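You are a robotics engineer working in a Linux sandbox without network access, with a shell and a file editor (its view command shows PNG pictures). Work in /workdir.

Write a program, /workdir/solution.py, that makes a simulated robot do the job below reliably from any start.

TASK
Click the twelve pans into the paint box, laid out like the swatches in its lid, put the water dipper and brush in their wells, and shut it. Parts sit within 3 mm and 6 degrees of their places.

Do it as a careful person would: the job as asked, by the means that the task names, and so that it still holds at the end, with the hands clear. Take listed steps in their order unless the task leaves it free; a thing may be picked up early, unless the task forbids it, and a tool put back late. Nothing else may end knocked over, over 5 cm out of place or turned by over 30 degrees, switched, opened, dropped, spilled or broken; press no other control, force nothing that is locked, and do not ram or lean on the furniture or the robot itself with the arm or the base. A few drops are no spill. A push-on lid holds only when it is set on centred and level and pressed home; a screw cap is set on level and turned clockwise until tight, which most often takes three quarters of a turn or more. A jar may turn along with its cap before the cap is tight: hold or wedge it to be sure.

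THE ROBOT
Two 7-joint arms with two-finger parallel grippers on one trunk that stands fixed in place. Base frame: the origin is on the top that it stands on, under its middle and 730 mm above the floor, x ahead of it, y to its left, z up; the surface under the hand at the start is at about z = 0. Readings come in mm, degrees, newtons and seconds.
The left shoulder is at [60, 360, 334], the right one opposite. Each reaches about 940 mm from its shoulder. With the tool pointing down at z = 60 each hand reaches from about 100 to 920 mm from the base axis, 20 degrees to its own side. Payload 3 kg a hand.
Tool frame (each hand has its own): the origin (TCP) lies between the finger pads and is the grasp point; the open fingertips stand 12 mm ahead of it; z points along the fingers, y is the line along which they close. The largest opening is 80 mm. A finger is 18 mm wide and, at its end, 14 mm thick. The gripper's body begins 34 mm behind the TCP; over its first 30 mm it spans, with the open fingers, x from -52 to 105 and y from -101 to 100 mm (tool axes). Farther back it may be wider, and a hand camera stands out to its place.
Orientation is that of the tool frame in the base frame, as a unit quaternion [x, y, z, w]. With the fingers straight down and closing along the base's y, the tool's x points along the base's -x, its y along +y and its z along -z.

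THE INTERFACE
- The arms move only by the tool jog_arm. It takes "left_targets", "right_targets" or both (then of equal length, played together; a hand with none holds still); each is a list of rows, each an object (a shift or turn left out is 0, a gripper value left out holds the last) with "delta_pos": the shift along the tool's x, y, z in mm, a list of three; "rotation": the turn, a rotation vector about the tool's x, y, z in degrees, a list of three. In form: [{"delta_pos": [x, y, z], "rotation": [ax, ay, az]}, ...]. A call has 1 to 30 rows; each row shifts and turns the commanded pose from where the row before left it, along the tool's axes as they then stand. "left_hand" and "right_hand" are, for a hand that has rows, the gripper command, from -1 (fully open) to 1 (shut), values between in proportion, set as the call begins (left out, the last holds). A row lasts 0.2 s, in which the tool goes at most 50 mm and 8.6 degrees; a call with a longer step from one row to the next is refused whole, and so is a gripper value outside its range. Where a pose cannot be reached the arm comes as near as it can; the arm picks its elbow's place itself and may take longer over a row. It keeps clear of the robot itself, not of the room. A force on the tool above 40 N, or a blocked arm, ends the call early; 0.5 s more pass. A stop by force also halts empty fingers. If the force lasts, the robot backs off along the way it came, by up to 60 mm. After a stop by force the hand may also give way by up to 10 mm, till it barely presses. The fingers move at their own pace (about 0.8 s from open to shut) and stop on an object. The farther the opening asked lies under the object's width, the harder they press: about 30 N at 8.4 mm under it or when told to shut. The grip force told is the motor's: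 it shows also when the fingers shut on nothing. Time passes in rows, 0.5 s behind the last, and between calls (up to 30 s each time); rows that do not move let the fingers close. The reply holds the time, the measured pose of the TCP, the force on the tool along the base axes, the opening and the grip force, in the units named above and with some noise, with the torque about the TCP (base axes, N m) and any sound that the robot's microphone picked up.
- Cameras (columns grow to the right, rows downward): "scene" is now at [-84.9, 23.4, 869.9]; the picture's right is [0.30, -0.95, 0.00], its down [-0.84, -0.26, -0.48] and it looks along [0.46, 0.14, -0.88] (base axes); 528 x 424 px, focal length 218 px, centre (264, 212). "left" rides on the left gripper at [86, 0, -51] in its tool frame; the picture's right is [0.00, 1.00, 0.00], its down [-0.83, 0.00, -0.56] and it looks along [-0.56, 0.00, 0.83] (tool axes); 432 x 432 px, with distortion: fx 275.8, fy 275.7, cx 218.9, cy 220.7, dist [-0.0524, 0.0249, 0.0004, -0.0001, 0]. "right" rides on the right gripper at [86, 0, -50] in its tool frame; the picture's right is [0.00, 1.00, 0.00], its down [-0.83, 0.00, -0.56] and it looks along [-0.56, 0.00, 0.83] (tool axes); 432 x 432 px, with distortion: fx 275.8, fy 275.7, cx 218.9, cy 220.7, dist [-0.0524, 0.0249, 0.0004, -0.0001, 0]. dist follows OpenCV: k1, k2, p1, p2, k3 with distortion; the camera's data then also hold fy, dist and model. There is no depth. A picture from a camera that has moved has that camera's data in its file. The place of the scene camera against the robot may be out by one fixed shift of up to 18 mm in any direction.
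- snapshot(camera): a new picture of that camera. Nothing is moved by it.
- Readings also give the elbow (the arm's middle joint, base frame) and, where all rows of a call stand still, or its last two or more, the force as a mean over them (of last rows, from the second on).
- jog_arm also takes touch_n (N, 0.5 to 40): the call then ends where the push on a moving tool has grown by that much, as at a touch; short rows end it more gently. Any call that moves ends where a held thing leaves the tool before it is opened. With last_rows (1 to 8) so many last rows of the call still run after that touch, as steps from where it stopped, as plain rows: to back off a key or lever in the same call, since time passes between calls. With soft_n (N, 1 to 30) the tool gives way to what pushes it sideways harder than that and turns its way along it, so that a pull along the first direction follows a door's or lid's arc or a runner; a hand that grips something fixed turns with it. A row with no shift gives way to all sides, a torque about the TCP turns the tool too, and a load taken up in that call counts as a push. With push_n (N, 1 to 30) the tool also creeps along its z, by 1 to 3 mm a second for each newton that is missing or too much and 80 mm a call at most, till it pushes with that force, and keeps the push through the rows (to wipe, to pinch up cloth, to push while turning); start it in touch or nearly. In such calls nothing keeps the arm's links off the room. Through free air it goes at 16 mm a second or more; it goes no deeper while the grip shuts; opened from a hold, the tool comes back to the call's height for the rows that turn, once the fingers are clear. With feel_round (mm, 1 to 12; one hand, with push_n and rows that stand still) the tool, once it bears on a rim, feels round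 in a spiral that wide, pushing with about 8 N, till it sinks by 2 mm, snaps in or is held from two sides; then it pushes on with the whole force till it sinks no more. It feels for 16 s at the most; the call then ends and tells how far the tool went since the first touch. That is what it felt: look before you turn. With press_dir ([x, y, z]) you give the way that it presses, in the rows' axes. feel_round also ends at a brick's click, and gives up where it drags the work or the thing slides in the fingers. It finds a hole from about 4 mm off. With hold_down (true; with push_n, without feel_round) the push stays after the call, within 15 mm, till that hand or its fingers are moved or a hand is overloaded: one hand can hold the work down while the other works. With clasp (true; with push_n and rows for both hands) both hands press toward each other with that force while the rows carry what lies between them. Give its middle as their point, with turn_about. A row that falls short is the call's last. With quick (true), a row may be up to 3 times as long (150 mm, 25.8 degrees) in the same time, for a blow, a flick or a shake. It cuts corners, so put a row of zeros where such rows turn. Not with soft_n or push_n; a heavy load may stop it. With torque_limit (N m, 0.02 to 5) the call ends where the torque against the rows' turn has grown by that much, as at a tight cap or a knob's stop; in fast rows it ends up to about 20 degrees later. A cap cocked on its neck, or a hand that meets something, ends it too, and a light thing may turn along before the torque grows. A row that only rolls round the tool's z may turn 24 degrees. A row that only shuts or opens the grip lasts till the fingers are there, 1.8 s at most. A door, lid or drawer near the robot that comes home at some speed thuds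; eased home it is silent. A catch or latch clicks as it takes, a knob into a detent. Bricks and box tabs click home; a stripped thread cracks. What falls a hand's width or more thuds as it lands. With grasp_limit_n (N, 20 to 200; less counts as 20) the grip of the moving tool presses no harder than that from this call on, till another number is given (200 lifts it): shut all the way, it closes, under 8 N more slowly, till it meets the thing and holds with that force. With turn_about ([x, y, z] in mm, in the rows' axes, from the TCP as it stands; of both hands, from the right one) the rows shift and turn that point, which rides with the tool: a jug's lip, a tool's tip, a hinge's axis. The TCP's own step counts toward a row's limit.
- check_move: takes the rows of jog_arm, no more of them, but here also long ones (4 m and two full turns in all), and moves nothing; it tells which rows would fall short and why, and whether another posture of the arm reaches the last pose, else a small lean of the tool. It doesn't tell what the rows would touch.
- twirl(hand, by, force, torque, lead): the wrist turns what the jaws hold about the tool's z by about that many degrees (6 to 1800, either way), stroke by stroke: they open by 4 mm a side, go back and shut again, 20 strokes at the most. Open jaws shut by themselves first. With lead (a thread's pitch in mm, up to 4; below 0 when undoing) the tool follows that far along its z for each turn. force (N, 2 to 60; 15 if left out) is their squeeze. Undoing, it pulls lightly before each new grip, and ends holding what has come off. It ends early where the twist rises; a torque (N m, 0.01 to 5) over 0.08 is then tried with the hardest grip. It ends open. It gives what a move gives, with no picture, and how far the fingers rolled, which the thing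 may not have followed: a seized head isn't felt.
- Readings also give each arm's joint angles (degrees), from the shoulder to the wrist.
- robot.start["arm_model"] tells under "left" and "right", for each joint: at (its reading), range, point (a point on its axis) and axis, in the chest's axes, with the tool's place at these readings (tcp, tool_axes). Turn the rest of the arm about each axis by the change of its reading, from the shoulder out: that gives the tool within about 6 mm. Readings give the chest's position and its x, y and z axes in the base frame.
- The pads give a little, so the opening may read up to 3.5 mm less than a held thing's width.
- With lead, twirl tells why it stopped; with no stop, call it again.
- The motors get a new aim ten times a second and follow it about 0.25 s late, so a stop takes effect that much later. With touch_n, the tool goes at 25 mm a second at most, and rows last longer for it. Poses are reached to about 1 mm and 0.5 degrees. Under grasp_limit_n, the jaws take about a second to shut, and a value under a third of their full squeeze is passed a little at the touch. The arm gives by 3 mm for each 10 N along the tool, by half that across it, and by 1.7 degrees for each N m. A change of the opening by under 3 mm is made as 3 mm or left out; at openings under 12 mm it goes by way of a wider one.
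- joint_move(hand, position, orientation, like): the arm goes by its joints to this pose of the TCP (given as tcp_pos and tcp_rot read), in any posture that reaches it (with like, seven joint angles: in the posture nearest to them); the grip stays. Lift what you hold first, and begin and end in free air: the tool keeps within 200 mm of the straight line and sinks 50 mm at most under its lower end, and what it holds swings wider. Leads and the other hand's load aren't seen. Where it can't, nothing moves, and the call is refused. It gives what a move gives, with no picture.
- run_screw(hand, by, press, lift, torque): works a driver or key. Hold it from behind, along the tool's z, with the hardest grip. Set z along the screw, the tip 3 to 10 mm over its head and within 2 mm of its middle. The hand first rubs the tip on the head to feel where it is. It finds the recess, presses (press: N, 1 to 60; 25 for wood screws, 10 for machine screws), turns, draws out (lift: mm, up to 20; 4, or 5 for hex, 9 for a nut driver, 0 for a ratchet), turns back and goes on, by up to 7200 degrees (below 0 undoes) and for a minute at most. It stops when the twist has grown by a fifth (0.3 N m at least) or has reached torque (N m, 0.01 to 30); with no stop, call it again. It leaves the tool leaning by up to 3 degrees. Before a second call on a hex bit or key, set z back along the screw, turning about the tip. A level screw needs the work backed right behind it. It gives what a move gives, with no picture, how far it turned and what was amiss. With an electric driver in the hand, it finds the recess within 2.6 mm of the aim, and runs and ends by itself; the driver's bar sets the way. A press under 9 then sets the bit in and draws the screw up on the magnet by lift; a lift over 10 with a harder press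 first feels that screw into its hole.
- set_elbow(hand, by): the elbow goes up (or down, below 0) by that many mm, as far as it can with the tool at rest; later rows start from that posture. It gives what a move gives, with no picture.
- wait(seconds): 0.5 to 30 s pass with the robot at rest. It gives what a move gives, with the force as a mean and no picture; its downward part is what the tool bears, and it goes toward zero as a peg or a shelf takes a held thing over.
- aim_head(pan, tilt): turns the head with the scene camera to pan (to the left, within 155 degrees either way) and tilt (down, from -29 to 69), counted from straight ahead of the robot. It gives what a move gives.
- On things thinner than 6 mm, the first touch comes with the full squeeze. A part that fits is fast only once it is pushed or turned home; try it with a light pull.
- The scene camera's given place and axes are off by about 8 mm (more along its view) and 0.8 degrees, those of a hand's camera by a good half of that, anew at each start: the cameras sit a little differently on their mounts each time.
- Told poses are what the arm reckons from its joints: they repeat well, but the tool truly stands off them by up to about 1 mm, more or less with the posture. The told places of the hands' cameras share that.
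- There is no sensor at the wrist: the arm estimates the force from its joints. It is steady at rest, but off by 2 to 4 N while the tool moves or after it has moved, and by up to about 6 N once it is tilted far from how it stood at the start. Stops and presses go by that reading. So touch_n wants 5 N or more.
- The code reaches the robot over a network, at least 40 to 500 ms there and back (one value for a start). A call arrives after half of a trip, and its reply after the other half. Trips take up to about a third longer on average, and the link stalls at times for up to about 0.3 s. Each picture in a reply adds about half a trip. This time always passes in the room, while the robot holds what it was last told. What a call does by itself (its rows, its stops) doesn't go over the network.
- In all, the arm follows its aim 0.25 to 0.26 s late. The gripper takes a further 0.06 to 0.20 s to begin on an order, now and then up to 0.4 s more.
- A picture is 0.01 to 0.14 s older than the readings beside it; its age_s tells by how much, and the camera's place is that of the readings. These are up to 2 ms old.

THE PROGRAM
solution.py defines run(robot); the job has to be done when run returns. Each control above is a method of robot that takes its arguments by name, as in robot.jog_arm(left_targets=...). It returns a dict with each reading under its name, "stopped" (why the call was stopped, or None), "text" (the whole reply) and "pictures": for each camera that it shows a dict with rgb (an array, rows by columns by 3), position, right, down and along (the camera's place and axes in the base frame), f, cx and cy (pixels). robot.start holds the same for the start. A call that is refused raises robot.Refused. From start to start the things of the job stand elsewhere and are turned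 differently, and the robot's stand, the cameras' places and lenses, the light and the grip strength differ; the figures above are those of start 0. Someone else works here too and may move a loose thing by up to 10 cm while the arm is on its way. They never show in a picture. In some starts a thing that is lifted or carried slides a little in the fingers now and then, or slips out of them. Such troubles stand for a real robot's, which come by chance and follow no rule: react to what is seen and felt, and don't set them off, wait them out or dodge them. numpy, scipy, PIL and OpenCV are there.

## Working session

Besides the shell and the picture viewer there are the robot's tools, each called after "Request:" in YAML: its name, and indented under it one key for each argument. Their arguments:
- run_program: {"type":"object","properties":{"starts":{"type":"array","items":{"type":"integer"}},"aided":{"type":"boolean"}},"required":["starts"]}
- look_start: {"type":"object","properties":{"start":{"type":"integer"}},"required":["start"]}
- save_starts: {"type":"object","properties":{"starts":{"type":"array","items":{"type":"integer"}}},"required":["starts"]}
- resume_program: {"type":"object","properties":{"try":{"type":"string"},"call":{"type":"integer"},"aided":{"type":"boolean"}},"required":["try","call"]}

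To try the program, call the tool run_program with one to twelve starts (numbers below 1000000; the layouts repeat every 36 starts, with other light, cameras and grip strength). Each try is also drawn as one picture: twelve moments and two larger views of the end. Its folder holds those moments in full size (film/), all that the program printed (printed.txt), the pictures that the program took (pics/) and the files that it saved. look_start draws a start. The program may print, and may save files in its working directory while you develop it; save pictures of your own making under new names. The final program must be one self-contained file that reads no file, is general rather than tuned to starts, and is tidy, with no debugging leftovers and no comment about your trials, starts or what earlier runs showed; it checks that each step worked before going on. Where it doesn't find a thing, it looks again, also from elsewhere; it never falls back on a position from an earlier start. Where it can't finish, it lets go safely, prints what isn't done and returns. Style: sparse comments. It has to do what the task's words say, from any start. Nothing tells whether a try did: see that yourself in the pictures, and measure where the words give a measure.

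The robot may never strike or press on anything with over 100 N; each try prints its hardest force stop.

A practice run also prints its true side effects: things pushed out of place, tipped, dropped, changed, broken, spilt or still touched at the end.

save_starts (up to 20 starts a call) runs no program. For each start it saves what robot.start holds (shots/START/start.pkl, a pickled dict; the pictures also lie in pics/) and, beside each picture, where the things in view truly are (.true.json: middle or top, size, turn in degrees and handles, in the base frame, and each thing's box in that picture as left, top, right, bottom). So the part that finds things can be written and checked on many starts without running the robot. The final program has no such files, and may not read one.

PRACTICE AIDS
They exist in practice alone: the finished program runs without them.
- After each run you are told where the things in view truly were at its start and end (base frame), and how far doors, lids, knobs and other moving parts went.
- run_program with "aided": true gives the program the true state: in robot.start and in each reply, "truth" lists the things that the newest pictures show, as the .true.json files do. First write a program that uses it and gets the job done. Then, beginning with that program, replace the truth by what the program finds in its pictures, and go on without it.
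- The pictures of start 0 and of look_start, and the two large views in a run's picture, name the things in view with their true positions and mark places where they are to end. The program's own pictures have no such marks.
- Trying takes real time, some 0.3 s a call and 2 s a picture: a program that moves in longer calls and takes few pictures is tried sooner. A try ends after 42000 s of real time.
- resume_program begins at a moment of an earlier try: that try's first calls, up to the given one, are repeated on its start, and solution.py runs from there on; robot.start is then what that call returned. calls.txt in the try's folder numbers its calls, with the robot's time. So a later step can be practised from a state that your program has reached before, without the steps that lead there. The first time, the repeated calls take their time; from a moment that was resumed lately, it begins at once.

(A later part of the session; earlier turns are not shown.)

```bash
cd /workdir && cat src/c_vision.py src/d_parts.py
```

```text
# Pictures

def sample(image, uv, interpolation=cv2.INTER_LINEAR):
    flat = uv.reshape(len(uv), -1, 2).astype(np.float32)
    out = cv2.remap(image, flat, None, interpolation, borderMode=cv2.BORDER_REPLICATE)
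    return out.reshape(uv.shape[:-1] + image.shape[2:])


def told_pose(picture):
    axes = np.array([picture['right'], picture['down'], picture['along']]).T
    return pose(Rotation.from_matrix(axes).as_matrix(), picture['position'])


class Camera:
    """The left hand's camera, with the correction to where it is said to sit."""

    def __init__(self, robot, arm):
        self.robot, self.arm = robot, arm
        self.correction = np.eye(4)
        self.mounts = [inv(arm.tool) @ told_pose(robot.start['pictures']['left'])]

    @property
    def mount(self):
        mean = np.mean(self.mounts, axis=0)
        return pose(Rotation.from_matrix(mean[:3, :3]).as_matrix(), mean[:3, 3]) @ self.correction

    def shoot(self):
        self.arm.take_reply(self.robot.wait(seconds=0.5))
        picture = self.robot.snapshot(camera='left')['pictures']['left']
        self.mounts.append(inv(self.arm.tool) @ told_pose(picture))
        return View(picture, self, self.arm.opening)


class View:
    def __init__(self, picture, camera, opening):
        self.told, self.opening = told_pose(picture), opening
        self.focal = np.array([picture['f'], picture.get('fy', picture['f'])])
        self.centre = np.array([picture['cx'], picture['cy']])
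        self.dist = np.array(picture.get('dist', np.zeros(5)), float)
        self.rgb = cv2.GaussianBlur(picture['rgb'].astype(np.float32), (0, 0), 0.5)
        self.size = np.array(self.rgb.shape[1::-1])
        self.grey = self.rgb @ np.float32([0.3, 0.6, 0.1])
        self.white = self.rgb.min(2)
        r, g, b = np.moveaxis(self.rgb, 2, 0)
        self.red = np.clip((r - g - 0.8 * np.abs(g - b)) / (r + g + b + 30), 0, 0.25) * 400
        self.place(camera)

    def place(self, camera):
        self.pose = self.told @ camera.correction
        self.eye = self.pose[:3, 3]
        self.tool = self.pose @ inv(camera.mount)
        self.free = ~self.covered(placed(finger_blocks(self.opening), self.tool), 4)

    def local(self, points):
        return (points - self.eye) @ self.pose[:3, :3]

    def project(self, points):
        c = self.local(np.asarray(points, float))
        x, y = np.moveaxis(np.clip(c[..., :2] / np.maximum(c[..., 2:], 1.0), -3, 3), -1, 0)
        k1, k2, p1, p2, k3 = self.dist
        r2 = np.minimum(x * x + y * y, 1.6)
        gain = 1 + r2 * (k1 + r2 * (k2 + r2 * k3))
        return np.stack([x * gain + 2 * p1 * x * y + p2 * (r2 + 2 * x * x),
                         y * gain + 2 * p2 * x * y + p1 * (r2 + 2 * y * y)], -1) * self.focal + self.centre

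    def on_plane(self, uv, height):
        xy = (np.asarray(uv, float).reshape(-1, 1, 2) - self.centre) / self.focal
        xy = cv2.undistortPoints(xy, np.eye(3), self.dist)[:, 0]
        rays = np.c_[xy, np.ones(len(xy))] @ self.pose[:3, :3].T
        return self.eye + rays * (height - self.eye[2]) / np.minimum(rays[:, 2:], -0.05)

    def covered(self, blocks, grow):
        mask = np.zeros(self.grey.shape, np.uint8)
        for b in blocks:
            ends = corners(b)
            points = np.linspace(ends[:, None], ends[None], 7).reshape(-1, 3)
            points = points[self.local(points)[:, 2] > 15]
            if len(points) > 2:
                cv2.fillConvexPoly(mask, cv2.convexHull(np.round(self.project(points)).astype(np.int32)), 1)
        return cv2.dilate(mask, np.ones((2 * grow + 1,) * 2, np.uint8)) > 0

    def inside(self, uv, border=3):
        return ((uv > border) & (uv < self.size - 1 - border)).all(-1)

    def shows(self, uv, border=3):
        u, v = np.moveaxis(np.clip(np.round(uv).astype(int), 0, self.size - 1), -1, 0)
        return self.inside(uv, border) & self.free[v, u]

    def across(self, points, tangents, normals):
        """Edge points in the picture, with directions along the edge and toward its normal."""
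        uv = self.project(points)
        along = unit(self.project(points + 0.3 * tangents) - uv)
        out = along[..., ::-1] * (1, -1)
        side = dot(self.project(points + 0.3 * normals) - uv, out)
        return uv, along, out * np.where(side < 0, -1, 1)[..., None]

    def pull(self, points, out):
        """Pixels moved along `out` for each mm that the points move."""
        c = self.local(points)
        scaled = out * self.focal / c[:, 2:]
        return np.c_[scaled, -dot(scaled, c[:, :2]) / c[:, 2]] @ self.pose[:3, :3].T


def steps(image, uv, along, out, offsets, width=1.0):
    """The rise of the image across each edge point, at each offset from it."""
    line = uv[:, None] + offsets[..., None] * out[:, None]
    spread = line[:, :, None] + np.arange(-2.0, 2.1)[:, None] * along[:, None, None]
    half = out[:, None, None] * width / 2
    return (sample(image, spread + half, cv2.INTER_CUBIC) - sample(image, spread - half, cv2.INTER_CUBIC)).mean(2)


def peaks(response, offsets):
    """Place and height of each row's peak; height 0 where it lies at the row's end."""
    k = response.argmax(1)
    inner = np.clip(k, 1, len(offsets) - 2)
    a, b, c = (response[np.arange(len(k)), inner + d] for d in (-1, 0, 1))
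    fine = np.clip(0.5 * (a - c) / np.minimum(a - 2 * b + c, -1e-6), -1, 1)
    return offsets[inner] + fine * (offsets[1] - offsets[0]), np.where(k == inner, b, 0)


def search_offsets(span):
    return np.linspace(-span, span, 2 * int(min(3 * span, span + 8)) + 1)


def jacobian(pull, points, T):
    """Pixels moved for each component of a twist in the frame T."""
    R = T[:3, :3]
    return np.c_[pull @ R, np.radians(np.cross(points - T[:3, 3], pull)) @ R]


def robust_step(J, misses, scale, prior_weights, prior_misses):
    x = np.zeros(J.shape[1])
    for shrink in (3.0, 2.0, 1.0, 1.0):
        weighted = J / (1 + ((misses - J @ x) / (scale * shrink)) ** 2)[:, None]
        x = np.linalg.solve(weighted.T @ J + np.diag(prior_weights),
                            weighted.T @ misses + prior_weights * prior_misses)
    return x


def plan_view(views, channel, height, low, high, cell, occluders=()):
    """The mean of a channel on a level plane, and where it was seen; rows are x, columns y."""
    x, y = np.meshgrid(*(np.arange(a, b, cell) for a, b in zip(low, high)), indexing='ij')
    points = np.stack([x, y, np.full(x.shape, height)], -1)
    total, count = np.zeros(x.shape), np.zeros(x.shape)
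    for view in views:
        uv = view.project(points)
        seen = view.shows(uv)
        seen[seen] = ~hidden(view.eye, points[seen], occluders, 2.0)
        weight = seen / (1 + (norm(points[..., :2] - view.eye[:2]) / 150) ** 2)
        total += weight * sample(channel(view), uv)
        count += weight
    return (total / np.maximum(count, 1e-6)).astype(np.float32), count > 0


def best_frames(image, half, bands, yaws, low, cell):
    """For each yaw, the best (score, x, y, yaw) of a rectangle's outline with weighted bands."""
    n = int((norm(half) + 16) / cell)
    padded = np.pad(image, n)
    x, y = np.mgrid[-n:n + 1, -n:n + 1] * cell
    found = []
    for yaw in yaws:
        c, s = np.cos(np.radians(yaw)), np.sin(np.radians(yaw))
        beyond = np.maximum(np.abs(c * x + s * y) - half[0], np.abs(c * y - s * x) - half[1])
        kernel = np.zeros(x.shape, np.float32)
        for start, end, weight in bands:
            band = np.clip(np.minimum(beyond - start, end - beyond) / cell + 0.5, 0, 1)
            kernel += weight * band / band.sum()
        _, score, _, (j, i) = cv2.minMaxLoc(cv2.matchTemplate(padded, kernel, cv2.TM_CCORR))
        found.append((score, low[0] + i * cell, low[1] + j * cell, yaw))
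    return sorted(found, reverse=True)


def find_board(views):
    def green(view):
        return np.clip((view.rgb[..., 1] - view.rgb[..., 0]) / (view.grey + 10) * 12, -1, 1)

    low, cell = (-60, -280), 2.0
    image, _ = plan_view(views, green, BOARD_HEIGHT, low, (1080, 480), cell)
    bands = ((-10, 0, 1.0), (0, 10, -1.0))
    _, x, y, yaw = best_frames(image, BOARD_HALF, bands, np.arange(-12, 12.1, 1.0), low, cell)[0]
    return pose(turn(EZ, yaw), (x, y, BOARD_HEIGHT))


# The box

def outline(centre, half, step=4.0):
    """Points and outward normals round a rectangle on the deck."""
    rows = []
    for k, sign in itertools.product((0, 1), (-1, 1)):
        out, along = sign * np.eye(3)[k], np.eye(3)[1 - k]
        reach = half[1 - k] - 2.5
        for t in np.linspace(-reach, reach, int(2 * reach / step) + 2):
            rows.append([np.r_[centre, 0] + out * half[k] + along * t, out])
    return np.array(rows)


RING = turn(EZ, np.arange(0, 360, 10)) @ EX
RIM_EDGES = outline((0, 0), DECK_HALF)
WELL_EDGES = np.concatenate(
    [outline(well, WELL_HALF) for well in WELLS] + [outline(GROOVE, GROOVE_HALF)]
    + [np.stack([np.r_[DIPPER_WELL, 0] + DIPPER_WELL_RADIUS * RING, RING], 1)])


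def box_edges(view, box, span, occluders):
    """Measure the deck's edges: points, pulls, misses in pixels, and which ones were looked for."""
    edges = RIM_EDGES if span > 5 else np.concatenate([RIM_EDGES, WELL_EDGES])
    rim = np.arange(len(edges)) < len(RIM_EDGES)
    points, normals = apply(box, edges[:, 0]), edges[:, 1] @ box[:3, :3].T
    uv, along, out = view.across(points, np.cross(box[:3, 2], normals), normals)
    use = view.shows(uv) & (rim | (dot(view.eye - points, normals) > 0))
    use &= ~hidden(view.eye, points, occluders, 1.0)
    if not use.any():
        return np.zeros((0, 3)), np.zeros((0, 3)), np.zeros(0), rim[use]
    offsets = search_offsets(span)
    if span > 5:
        response = steps(view.red, uv[use], along[use], out[use], offsets, 3.0)
        response *= steps(view.grey, uv[use], along[use], out[use], offsets, 3.0) < -5
    else:
        response = steps(view.grey, uv[use], along[use], out[use], offsets)
        response[rim[use]] *= -1
    miss, strength = peaks(response, offsets)
    return points[use], view.pull(points[use], out[use]), np.where(strength > 4, miss, np.nan), rim[use]


def fit_box(views, box, spans, occluders=(), tilt_weight=0.3):
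    """Refine the box's pose; also tell the share of its rim and of its wells that matches."""
    guess = box
    for span in spans:
        J, misses = [], []
        for view in views:
            points, pull, miss, _ = box_edges(view, box, span, occluders)
            J.append(jacobian(pull, points, box)[np.isfinite(miss)])
            misses.append(miss[np.isfinite(miss)])
        weights = np.array([0.01, 0.01, 0.3 * tilt_weight, tilt_weight, tilt_weight, 0.01]) * span
        box = box @ twist(robust_step(np.concatenate(J), np.concatenate(misses), span / 5,
                                      weights, untwist(inv(box) @ guess)))
    measured = [box_edges(view, box, 3.0, occluders) for view in views]
    hit = np.concatenate([np.abs(np.nan_to_num(m[2], nan=9)) < 0.9 for m in measured])
    rim = np.concatenate([m[3] for m in measured])
    return box, min((hit[part].sum() + 2) / (part.sum() + 8) for part in (rim, ~rim))


def find_box(views, contents=()):
    """Search the views for the box: (pose, match)."""
    low, cell = (60, -200), 2.0
    image, _ = plan_view(views, lambda view: view.red, 20.0, low, (950, 460), cell)
    bands = ((-5, 1, 1.0), (-14, -6, -1.0), (3, 9, -0.3))
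    best, tried = (None, 0.0), []
    for _, x, y, yaw in best_frames(image, BOX_HALF, bands, np.arange(0, 180, 3.0), low, cell):
        if any(np.hypot(x - a, y - b) < 25 and abs((yaw - c + 90) % 180 - 90) < 8 for a, b, c in tried):
            continue
        tried.append((x, y, yaw))
        for flip in (0, 180):
            box = pose(turn(EZ, yaw + flip), (x, y, 20.0))
            view = max(views, key=lambda v: v.shows(v.project(apply(box, RIM_EDGES[:, 0]))).sum())
            inside = placed(contents, box) if len(contents) else ()
            best = max(best, fit_box([view], box, (12, 8, 6, 3, 2, 2), inside), key=lambda f: f[1])
        if len(tried) == 4:
            break
    return best


def calibrate(camera, views, box):
    """Fit the box and the camera's seat on the hand together."""
    for span in (14, 10, 6, 4, 3, 2, 2, 1.5):
        J, misses = [], []
        for i, view in enumerate(views):
            points, pull, miss, _ = box_edges(view, box, span, ())
            seat = -jacobian(pull, points, view.pose)
            own = np.zeros((len(points), len(views), 6))
            own[:, i] = seat
            J.append(np.c_[jacobian(pull, points, box), seat, own.reshape(len(points), 6 * len(views))][np.isfinite(miss)])
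            misses.append(miss[np.isfinite(miss)])
        weights = np.r_[np.full(12, 0.01), np.tile([10, 10, 10, 300, 300, 300], len(views))]
        x = robust_step(np.concatenate(J), np.concatenate(misses), span / 5, weights, 0)
        box, camera.correction = box @ twist(x[:6]), camera.correction @ twist(x[6:12])
        for view in views:
            view.place(camera)
    return box


# The parts

OUTLINE, CREASE, RIM, PAINT = range(4)
# evidence grows with the length of edge that is borne out; match is the share on the worst side
Fit = collections.namedtuple('Fit', 'pose evidence match')


class Shape:
    """A part's bounds and edges; each edge is (start, end, face normal, face normal, kind)."""

    def __init__(self, name, half, edges, attitudes):
        self.name, self.half, self.attitudes = name, np.array(half), attitudes
        rows, kinds = [], []
        for start, end, first, second, kind in edges:
            n = int(np.ceil(norm(end - start) / 4))
            rows += [(start + (end - start) * (i + 0.5) / n, (end - start) / n, first, second)
                     for i in range(n)]
            kinds += [kind] * n
        self.points, self.spans, self.first, self.second = np.swapaxes(rows, 0, 1)
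        self.kinds = np.array(kinds)

    def block(self, T, grow=0.0):
        return block(-self.half - grow, self.half + grow, T)

    def depth(self, R):
        """How far the part reaches below its centre."""
        return np.abs(R[..., 2, :]) @ self.half

    def edges(self, T, eye):
        """Points, spans, outward directions and how plainly each edge should show."""
        Rt, p = np.swapaxes(T[..., :3, :3], -1, -2), T[..., None, :3, 3]
        sight = unit((eye - p) @ T[..., :3, :3] - self.points)
        a, b = dot(sight, self.first), dot(sight, self.second)
        crease = (self.kinds == CREASE) & (a > 0.15) & (b > 0.15)
        weight = np.where(self.kinds == PAINT, a > 0.25, (a * b < 0) + 0.5 * crease)
        outward = self.second + self.first * (self.kinds != PAINT)[:, None]
        return self.points @ Rt + p, self.spans @ Rt, outward @ Rt, weight


def attitudes(yaws, *leans):
    return np.concatenate([turn(EZ, yaws) @ turn(axis, lean) for axis, lean in leans])


def pan_shape():
    x, y, top, foot, edges = 9.5, 15.0, 6.0, -6.5, []
    for out, reach, side in ((EX, x, y), (-EX, x, y), (EY, y, x), (-EY, y, x)):
        along = np.cross(EZ, out)
        for inset, z, face, kind in ((0, top, EZ, RIM), (0, foot, -EZ, CREASE), (1.2, 6.3, EZ, PAINT)):
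            middle, half = out * (reach - inset) + z * EZ, along * (side - 1 - inset)
            edges.append((middle - half, middle + half, face, out, kind))
        corner = out * reach + along * side
        edges.append((corner + (foot + 1) * EZ, corner + (top - 1) * EZ, out, along, CREASE))
    leans = [(EY, a) for a in (20, 38, 56, 74, 90)] + [(EX, a) for a in (18, 35, 90)]
    leans += [(EY + s * k * EX, a) for s in (-1, 1) for k, a in ((1, 24), (0.4, 35), (0.2, 55))]
    level = attitudes(np.arange(0, 180, 7.5), (EY, 0), (EY, 180))
    return Shape('pan', (x, y, 6.5), edges,
                 np.concatenate([level, attitudes(np.arange(0, 360, 10.0), *leans)]))


def turned_edges(axis, across, sides, profile, rings):
    """Edges of a body of revolution: profile is (from, radius, to, radius), a ring (at, radius, face, kind)."""
    spokes = turn(axis, np.arange(sides + 1) * 360 / sides) @ across
    facets = unit(spokes[:-1] + spokes[1:])
    edges = []
    for i, (spoke, facet) in enumerate(zip(spokes, facets)):
        for a, ra, b, rb in profile:
            slope = axis * (ra - rb) / (b - a)
            edges.append((a * axis + ra * spoke, b * axis + rb * spoke,
                          unit(facet + slope), unit(facets[i - 1] + slope), OUTLINE))
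        for at, r, face, kind in rings:
            edges.append((at * axis + r * spoke, at * axis + r * spokes[i + 1],
                          face * axis if face else facet, facet, kind))
    return edges


def dipper_shape():
    rings = ((8.5, 17.0, 1, CREASE), (8.5, 15.6, 1, PAINT), (-8.5, 17.0, -1, CREASE))
    leans = attitudes(np.arange(0, 360, 20.0), (EY, 20), (EY, 90))
    return Shape('dipper', (17.0, 17.0, 8.5), turned_edges(EZ, EX, 24, [(-8, 17, 8, 17)], rings),
                 np.concatenate([attitudes([0.0], (EY, 0), (EY, 180)), leans]))


def brush_shape():
    profile = ((-75, 2.7, -61, 6), (-61, 6, 20, 6), (20, 6, 29, 4.5),
               (53.5, 3.2, 60, 4.1), (60, 4.1, 67, 2.9), (67, 2.9, 75, 0.3))
    rings = ((-75, 2.7, -1, CREASE), (29, 4.4, 0, CREASE), (53.5, 3.2, 0, CREASE))
    return Shape('brush', (75.0, 6.35, 5.5), turned_edges(EX, EY, 12, profile, rings),
                 attitudes(np.arange(0, 360, 1.5), (EY, 0)))


PAN, DIPPER, BRUSH = pan_shape(), dipper_shape(), brush_shape()
PAINT_PATCH = grid(np.linspace(-5, 5, 5), np.linspace(-10, 10, 9), [6.5])


def rate(view, shape, poses, shifts, occluders):
    """How well the picture's edges bear out each pose at each shift."""
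    centre = poses[:, :3, 3].mean(0)
    frame, distance = swing(EZ, view.eye - centre), norm(view.eye - centre)

    def flat(points):
        c = (points - view.eye) @ frame
        return c[..., :2] * -distance / c[..., 2:]

    points, spans, outward, weight = shape.edges(poses, view.eye)
    at, moved = flat(points), np.round(flat(centre + shifts)).astype(int)
    n = int(np.abs(at).max() + np.abs(moved).max()) + 3
    cells = centre + np.moveaxis(np.mgrid[-n:n + 1, -n:n + 1], 0, -1) @ frame[:, :2].T
    uv = view.project(cells)
    patch = sample(cv2.GaussianBlur(view.rgb, (0, 0), 0.4 * view.focal[0] / distance), uv)
    seen = view.shows(uv) & ~hidden(view.eye, cells + 12 * frame[:, 2], occluders)
    level = 0.045 * (cv2.blur(patch.mean(2), (9, 9)) + 30)
    gx, gy = np.gradient(np.dstack([patch, patch.min(2)]) / level[..., None], axis=(0, 1))
    maps = np.zeros((2, 16) + seen.shape, np.float32)
    for k, (c, s, _) in enumerate(turn(EZ, np.arange(16) * 22.5) @ EX):
        rise, skew = np.float32(c) * gx + np.float32(s) * gy, np.float32(c) * gy - np.float32(s) * gx
        for m, g in enumerate((0.6 * (norm(rise[..., :3]) - 1.5 * norm(skew[..., :3])),
                               rise[..., 3] - 1.5 * np.abs(skew[..., 3]))):
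            g = np.maximum(g, 0) / (np.maximum(g, 0) + 1)
            maps[m, k] = seen * (0.3 * g + 0.7 * cv2.dilate(g, np.ones((3, 3))) - 0.35)
    span = flat(points + spans) - at
    normal = span[..., ::-1] * (1, -1)
    normal *= np.sign(dot(normal, flat(points + outward) - at))[..., None]
    sector = np.round(np.arctan2(normal[..., 1], normal[..., 0]) * 8 / np.pi).astype(int) % 16
    cell = np.round(at).astype(int) + n
    index = np.ravel_multi_index((1 * (shape.kinds == PAINT), sector, cell[..., 0], cell[..., 1]), maps.shape)
    values = maps.ravel()[index[..., None] + moved @ (2 * n + 1, 1)]
    return (np.float32(weight * norm(span))[:, None] @ values)[:, 0]


def part_edges(view, shape, T, reach, occluders):
    """Measure a part's edges: points, pulls, misses in pixels, strengths and lengths."""
    points, spans, outward, weight = shape.edges(T, view.eye)
    uv, along, out = view.across(points, unit(spans), outward)
    length = weight * norm(np.cross(spans, unit(points - view.eye)))
    use = (length > 0.3) & view.shows(uv) & ~hidden(view.eye, points, occluders)
    span = max(reach * view.focal[0] / norm(view.eye - T[:3, 3]), 1.7)
    offsets, kinds = search_offsets(span), shape.kinds[:, None]
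    change = 0.6 * norm(steps(view.rgb, uv, along, out, offsets))
    rise = steps(view.white, uv, along, out, offsets)
    response = np.where(kinds == PAINT, rise, change * ((kinds != RIM) | (rise < 0)))
    miss, strength = peaks(response * (1 - 0.3 * (offsets / span) ** 2), offsets)
    strength = (np.maximum(strength, 0) / (0.035 * (sample(view.grey, uv) + 30))) ** 2
    return [a[use] for a in (points, view.pull(points, out), miss, strength / (strength + 1), length)]


def fit_part(views, shape, guess, sigmas, occluders=(), axes=np.eye(3), reaches=(2.5, 1.6, 1.0, 1.0)):
    """Refine a part's pose, which may stray from the guess by the sigmas along and about the axes."""
    frame = start = pose(axes, guess[:3, 3])
    for i, reach in enumerate(reaches):
        T = frame @ inv(start) @ guess
        points, pull, miss, strength, length = (
            np.concatenate(a) for a in zip(*(part_edges(v, shape, T, reach, occluders) for v in views)))
        if i < len(reaches) - 1:
            weight = strength * np.sqrt(length / 4)
            J = jacobian(pull, points, frame) * weight[:, None]
            frame = frame @ twist(robust_step(J, miss * weight, 0.5 * reach, np.array(sigmas, float) ** -2,
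                                              untwist(inv(frame) @ start)))
    merit = strength / (1 + (miss / norm(pull) / 0.8) ** 4)
    sides = length * np.maximum(RING[::3] @ unit(pull).T, 0) ** 2
    return Fit(T, dot(length, merit - 0.35), ((sides @ merit + 1) / (sides.sum(1) + 5)).min())


def search_part(views, shape, poses, shifts, sigmas, occluders=(), axes=np.eye(3)):
    """The best fit that grows out of the best rated poses."""
    scores = sum(rate(view, shape, poses, shifts, occluders) for view in views)
    best, fits = scores.max(1), []
    for _ in range(6):
        k = best.argmax()
        if fits and best[k] < 0.5 * scores.max():
            break
        guess = shifted(poses[k], shifts[scores[k].argmax()])
        fits.append(fit_part(views, shape, guess, sigmas, occluders, axes))
        best[(np.abs(poses - poses[k]).max((1, 2)) < 0.2)] = -np.inf
    return max(fits, key=lambda fit: fit.evidence)


def saliency(view):
    """How much each pixel stands out, in hue or by its brightness, from all the ground around it."""
    logs = np.log(view.rgb + 12)
    r, g, b = np.moveaxis(logs, 2, 0)
    features = np.dstack([r - g, b - (r + g) / 2, logs.mean(2) - 4.7])
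    shrink = min(view.eye[2] / 800, 0.5)
    small = cv2.resize(features, None, fx=shrink, fy=shrink, interpolation=cv2.INTER_AREA)
    ground = cv2.medianBlur(np.clip(small * 100 + 128, 0, 255).astype(np.uint8), 25)
    least = np.inf
    for dx, dy in grid((-13, 0, 13), (-13, 0, 13)):
        near = cv2.warpAffine(ground, np.array([[1, 0, dx], [0, 1, dy]]) / shrink, tuple(view.size),
                              borderMode=cv2.BORDER_REPLICATE)
        odd = features - (near.astype(np.float32) - 128) / 100
        least = np.minimum(least, norm(odd[..., :2]) + 0.5 * np.maximum(odd[..., 2] - 0.15, 0))
    return np.clip((least - 0.05) / 0.15, 0, 1)


def find_spots(views, occluders):
    """Places where something small lies, the plainest first."""
    (low, high), cell = AREA, 2.0
    image, _ = plan_view(views, saliency, 13.0, low, high, cell, occluders)
    image = cv2.GaussianBlur(image, (0, 0), 3.5) - cv2.GaussianBlur(image, (0, 0), 12)
    tops = np.argwhere((image == cv2.dilate(image, np.ones((13, 13)))) & (image > 0.08))
    return sorted(((image[i, j], np.array([i, j]) * cell + low) for i, j in tops), key=lambda s: -s[0])


def find_handle(views, occluders):
    """Where the brush's blue handle seems to lie: x, y and yaw, either way round."""
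    def blue(view):
        return np.clip((view.rgb[..., 2] - view.rgb[..., :2].max(2)) / (view.grey + 10) * 8, 0, 1)

    image, _ = plan_view(views, blue, 13.0, AREA[0], AREA[1], 2.0, occluders)
    bands = ((-5, 0, 1.0), (4, 9, -1.0))
    return best_frames(image, np.array([50.0, 5.0]), bands, np.arange(0, 180, 4.0), AREA[0], 2.0)[0][1:]


def read_swatches(view, box):
    """Each swatch's linear colour as a share of the paper's brightness; None unless all are plain."""
    def colours(centres, half):
        patch = grid(*(np.linspace(-h, h, 5) for h in half), [0])
        uv = view.project(apply(lid_frame(box, LID_OPEN), centres[:, None] + patch))
        rgb = sample(view.rgb, uv)
        return (np.median(rgb, 1) / 255) ** 2.2, view.shows(uv).all() and rgb.std(1).max() < 22

    paint, plain = colours(SWATCHES, (5, 9))
    paper, _ = colours(SWATCHES * (1, 0, 1) + SWATCHES.mean(0) * EY, (6, 3))
    swatches = paint / paper.mean(1, keepdims=True)
    return swatches if plain and swatches.min(1).max() < 0.7 else None


def colour_costs(view, T, swatches):
    """How badly each swatch explains a pan's paint, allowing for shade and glare."""
    paint = np.median(sample(view.rgb, view.project(apply(T, PAINT_PATCH))), 0)
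    edge = PAN.kinds == PAINT
    rim = PAN.points[edge, None] + np.linspace(0, 1.4, 5)[:, None] * PAN.second[edge, None]
    white = (np.median(sample(view.grey, view.project(apply(T, rim))).max(1)) / 255) ** 2.2
    white *= np.exp(norm(view.eye - T[:3, 3]) / 1000)
    light, glare = grid(np.linspace(-1, 1, 41), np.linspace(0, 0.8, 25) ** 2).T
    linear = white * (np.exp(light)[:, None] * swatches[:, None] + glare[:, None])
    miss = norm(255 * np.minimum(linear, 1) ** (1 / 2.2) - paint) / (3 + 0.025 * paint.max())
    return np.sqrt((miss ** 2 + (light / 0.3) ** 2 + glare / 0.04).min(1))
```

```bash
cd /workdir && cat src/e_scene.py
```

```text
# The scene

Seat = collections.namedtuple('Seat', 'shape pose')
SEATS = [Seat(shape, pose(p=(*xy, shape.half[2] - WELL_DEPTH)))
         for shape, xy in [(PAN, well) for well in WELLS] + [(DIPPER, DIPPER_WELL), (BRUSH, GROOVE)]]
SURVEYS = (((200, 230), (400, 270), (600, 270), (800, 250), (800, 10), (600, 10), (400, 10), (190, 20)),
           ((130, 110), (250, 340), (500, 340), (730, 330), (880, 160), (700, 110), (720, -70), (490, -50),
            (320, 140), (260, -70)))
MATCH = 0.36


class Part:
    def __init__(self, shape):
        self.shape, self.pose = shape, None
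        self.views, self.colours, self.failures = [], [], 0


class Scene:
    """What is known of the box and the loose parts, and the looking that keeps it true."""

    def __init__(self, robot):
        self.arm = Arm(robot, self.obstacles)
        self.camera = Camera(robot, self.arm)
        self.board = self.box = self.swatches = None
        self.lid_angle = LID_OPEN
        self.parts, self.filled = [], set()
        self.surveys = itertools.cycle(SURVEYS)

    def furniture(self):
        table = block((-300, -600, -50), (1300, 700, 0))
        if self.board is None:
            return [table, block((0, -150, 0), (1000, 450, 100)), block((200, -400, 0), (850, -200, 280))]
        leaflet = self.board @ pose(turn(EX, -60), (0, -BOARD_HALF[1] - 10, -BOARD_HEIGHT))
        return [table, block((*-BOARD_HALF, -BOARD_HEIGHT), (*BOARD_HALF, 0), self.board),
                block((-270, -305, -20), (270, 0, 0), leaflet)]

    def contents(self, box):
        return [SEATS[k].shape.block(box @ SEATS[k].pose) for k in self.filled]

    def box_blocks(self):
        if self.box is None:
            return []
        return [base_block(self.box), lid_block(self.box, self.lid_angle)] + self.contents(self.box)

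    def loose_blocks(self, but=None, grow=0.0):
        return [part.shape.block(part.pose, grow) for part in self.parts if part is not but]

    def obstacles(self, but=None):
        return np.array(self.furniture() + self.box_blocks() + self.loose_blocks(but, 1.0))

    def occluders(self, but=None):
        return np.array(list(ROBOT_FEET) + self.box_blocks() + self.loose_blocks(but))

    def floors(self, point):
        """The heights that a part near this point may rest on."""
        off_board = (np.abs(apply(inv(self.board), point)[:2]) - BOARD_HALF).max()
        in_box = apply(inv(self.box), point) * (1, 1, 0)
        off_box, deck = (np.abs(in_box[:2]) - BOX_HALF).max(), apply(self.box, in_box)[2]
        ground = [z for z, there in ((0.0, off_board > -12), (BOARD_HEIGHT, off_board < 8)) if there]
        return ground * int(off_box > -10) + [deck - 4, deck, deck + 8] * int(off_box < 5)

    def missing(self):
        """The shapes of which fewer are known than there are seats for."""
        return [shape for shape in (PAN, DIPPER, BRUSH)
                if sum(part.shape is shape for part in self.parts) < len(self.free_seats(shape))]

    def free_seats(self, shape):
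        return [k for k, seat in enumerate(SEATS) if seat.shape is shape and k not in self.filled]

    def look(self, target, distance, toward=EZ, roll=None):
        """A list of one picture of the target, taken from about that way; empty if out of reach."""
        leans = [(0, 0)] + list(itertools.product((15, 30, 45), range(0, 360, 45)))
        framings = ((1.0, 0), (1.35, 0), (1.0, 20))
        lean, heading, spin, farther, aside = np.array(
            [(*a, r, *b) for a, r, b in itertools.product(leans, range(0, 360, 30), framings)], float).T
        R = swing(EZ, toward) @ turn(EZ, heading) @ turn(EY, lean) @ turn(EZ, spin - heading)
        eyes = target + R[:, :, 2] * distance * farther[:, None]
        goals = pose(R @ DOWN @ turn(EX, -aside), eyes) @ inv(self.camera.mount)
        costs = lean / 3 + (farther - 1) * 20 + aside / 8
        if roll is not None:
            costs += np.abs((spin - roll + 180) % 360 - 180) / 5
        if self.arm.begin_any(goals[:, None], costs, self.arm.body(), self.obstacles(), 16.0) is None:
            note('no look', target)  #D
            return []
        return [self.camera.shoot()]

    def look_round(self, target, distance):
        ways = turn(EZ, [0, 120, 240]) @ turn(EY, 30) @ EZ
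        return [view for way in ways for view in self.look(target, distance, way)]

    def survey(self):
        return [view for xy in next(self.surveys) for view in self.look(np.r_[xy, 0.0], 290)]

    def explore(self):
        views = []
        for _ in range(3):
            views += self.survey()
            box, match = find_box(views)
            note('box', untwist(box), match)  #D
            if match > 0.6:
                break
        else:
            raise Trouble('the open paint box was not found')
        self.box, self.board = box, find_board(views)
        close = []
        for roll in (0, 120, 240):
            close += self.look(box[:3, 3], 190, EZ, roll)
        for heading in (0, 120, 240):
            close += self.look(box[:3, 3], 180, turn(EZ, heading) @ turn(EY, 35) @ EZ, heading - 90)
        self.box = calibrate(self.camera, close, box)
        for view in views:
            view.place(self.camera)
        self.board = find_board(views)
        note('box', untwist(self.box), 'corr', untwist(self.camera.correction), np.array([fit_box([v], self.box, ())[1] for v in close]), 'board', untwist(self.board))  #D
        self.read_lid()
        self.review(views + close)

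    def read_lid(self):
        lid = lid_frame(self.box, LID_OPEN)
        for distance, lean in ((230, 0.5), (280, 0.0), (200, 1.0), (320, 0.5)):
            for view in self.look(apply(lid, SWATCHES.mean(0)), distance, swing(EZ, lid[:3, 2], lean) @ EZ):
                self.swatches = read_swatches(view, self.box)
                if self.swatches is not None:
                    return
        raise Trouble('the swatches in the lid could not be read')

    def track_box(self, view, others=()):
        """Follow a small shift of the box; False if it is not there."""
        occluders = self.contents(self.box) + list(others)
        for spans in ((4, 2.5, 2), (30, 16, 8, 4, 2.5, 2)):
            box, match = fit_box([view], self.box, spans, occluders, 3.0)
            note('  track box', untwist(inv(self.box) @ box), match)  #D
            if match > 0.62:
                self.box = box
                return True
        return False

    def regain_box(self):
        """Look for the box from above, after it has been moved."""
        for attempt in range(3):
            views = self.survey() if attempt else self.look(self.box[:3, 3], 330)
            box, match = find_box(views, self.contents(np.eye(4))) if views else (None, 0)
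            note('regain box', match)  #D
            if match > 0.55:
                self.box = box
                return
        raise Trouble('the paint box was not found again')

    def showing(self, views, point, part=None):
        """The nearest views in which a point is plain to see."""
        around, occluders = point + 9 * RING[::9], self.occluders(part)
        seen = [view for view in views if view.shows(view.project(around), 8).all()
                and angle_between(view.eye - point, EZ) < 62 and not hidden(view.eye, point + 6 * EZ, occluders, 1.0)]
        return sorted(seen, key=lambda view: norm(view.eye - point))[:3]

    def search(self, views, part, point):
        """The best resting pose for a part near a point."""
        shape, occluders = part.shape, self.occluders(part)
        R, span = shape.attitudes, np.arange(-7.5, 8, 1.5)
        poses = np.concatenate([pose(R, np.r_[point[:2], z] + shape.depth(R)[:, None] * EZ)
                                for z in self.floors(point)])
        sigmas = (9, 9, 1.0, 1, 1, 20) if shape is BRUSH else (9, 9, 1.0, 12, 12, 20)
        fit = search_part(views, shape, poses, grid(span, span, [0]), sigmas, occluders)
        upward = max(np.r_[fit.pose[:3, :3].T, -fit.pose[:3, :3].T], key=lambda axis: axis[2])
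        if shape is BRUSH or angle_between(upward, EZ) > 10:
            return fit
        flat = pose(swing(upward, EZ) @ fit.pose[:3, :3], fit.pose[:3, 3])
        return fit_part(views, shape, flat, (3, 3, 0.7, 0.1, 0.1, 5), occluders)

    def borne_out(self, part, T, view):
        fit = fit_part([view], part.shape, T, (0.3, 0.3, 0.3, 1, 1, 1), self.occluders(part), reaches=(1.5, 1, 1))
        return fit.match > MATCH - 0.06

    def place(self, part, views, point):
        """Fit a part to new views, and to its earlier ones if it has lain still; False if it is not there."""
        fit = self.search(views + part.views, part, point)
        if part.views and not all(self.borne_out(part, fit.pose, view) for view in (views[0], part.views[0])):
            part.views, part.colours = [], []
            fit = self.search(views, part, point)
        if fit.match > 0.28 or part.pose is not None: note('  place', part.shape.name, fit.pose[:3, 3], 'tilt %.0f ev %.0f m %.2f' % (angle_between(fit.pose[:3, 2], EZ), *fit[1:]), len(views), len(part.views))  #D
        if fit.match < MATCH or fit.evidence < 25:
            return False
        part.pose, part.views = fit.pose, (views + part.views)[:3]
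        for view in views:
            self.read_colour(part, view)
        return True

    def read_colour(self, part, view):
        if part.shape is PAN and angle_between(view.eye - part.pose[:3, 3], part.pose[:3, 2]) < 68:
            part.colours.append(colour_costs(view, part.pose, self.swatches))

    def discover(self, views, point, shapes):
        seen = self.showing(views, point)
        if not seen or (self.parts and distance_to(point, np.array(self.loose_blocks())).min() < 5):
            return
        for part in map(Part, shapes):
            if self.free_seats(part.shape) and self.place(part, seen, point):
                others = np.array(self.loose_blocks() + self.contents(self.box) + list(ROBOT_FEET))
                if clearance(part.shape.block(part.pose)[None, None], others)[0] > -3.5:
                    return self.parts.append(part)

    def review(self, views):
        """Bring the list of loose parts up to date with these pictures."""
        for part in list(self.parts):
            seen = self.showing(views, part.pose[:3, 3], part)
            if seen and not self.place(part, seen, part.pose[:3, 3]):
                self.parts.remove(part)
        if not views:
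            return
        fixed = list(ROBOT_FEET) + self.box_blocks()[:2]
        if BRUSH in self.missing():
            x, y, yaw = find_handle(views, fixed)
            for ahead in (23, -23):
                self.discover(views, (x, y, 13) + turn(EZ, yaw) @ EX * ahead, [BRUSH])
        for _, xy in find_spots(views, fixed):
            self.discover(views, np.r_[xy, 13.0], [PAN, DIPPER])

    def search_box(self, near):
        """Look for a part that has come to lie on the box."""
        views = self.look_round(self.box[:3, 3], 200)
        points = apply(self.box, grid(np.arange(-105, 106, 15), np.arange(-75, 76, 15), [9]))
        for point in sorted(points, key=lambda p: norm(p - near)):
            self.discover(views, point, self.missing())

    def seats_for_pans(self):
        """Match the loose pans to the free wells by colour: {pan: (seat, doubt)}."""
        pans, seats = [part for part in self.parts if part.shape is PAN], self.free_seats(PAN)
        costs = np.array([np.mean(pan.colours or [np.full(len(WELLS), 3.0)], axis=0) for pan in pans])
        if not pans or not seats:
            return {}
        return {pans[i]: (seats[j], costs[i, seats[j]] - costs[i].min() if pans[i].colours else np.inf)
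                for i, j in zip(*linear_sum_assignment(costs[:, seats]))}
```

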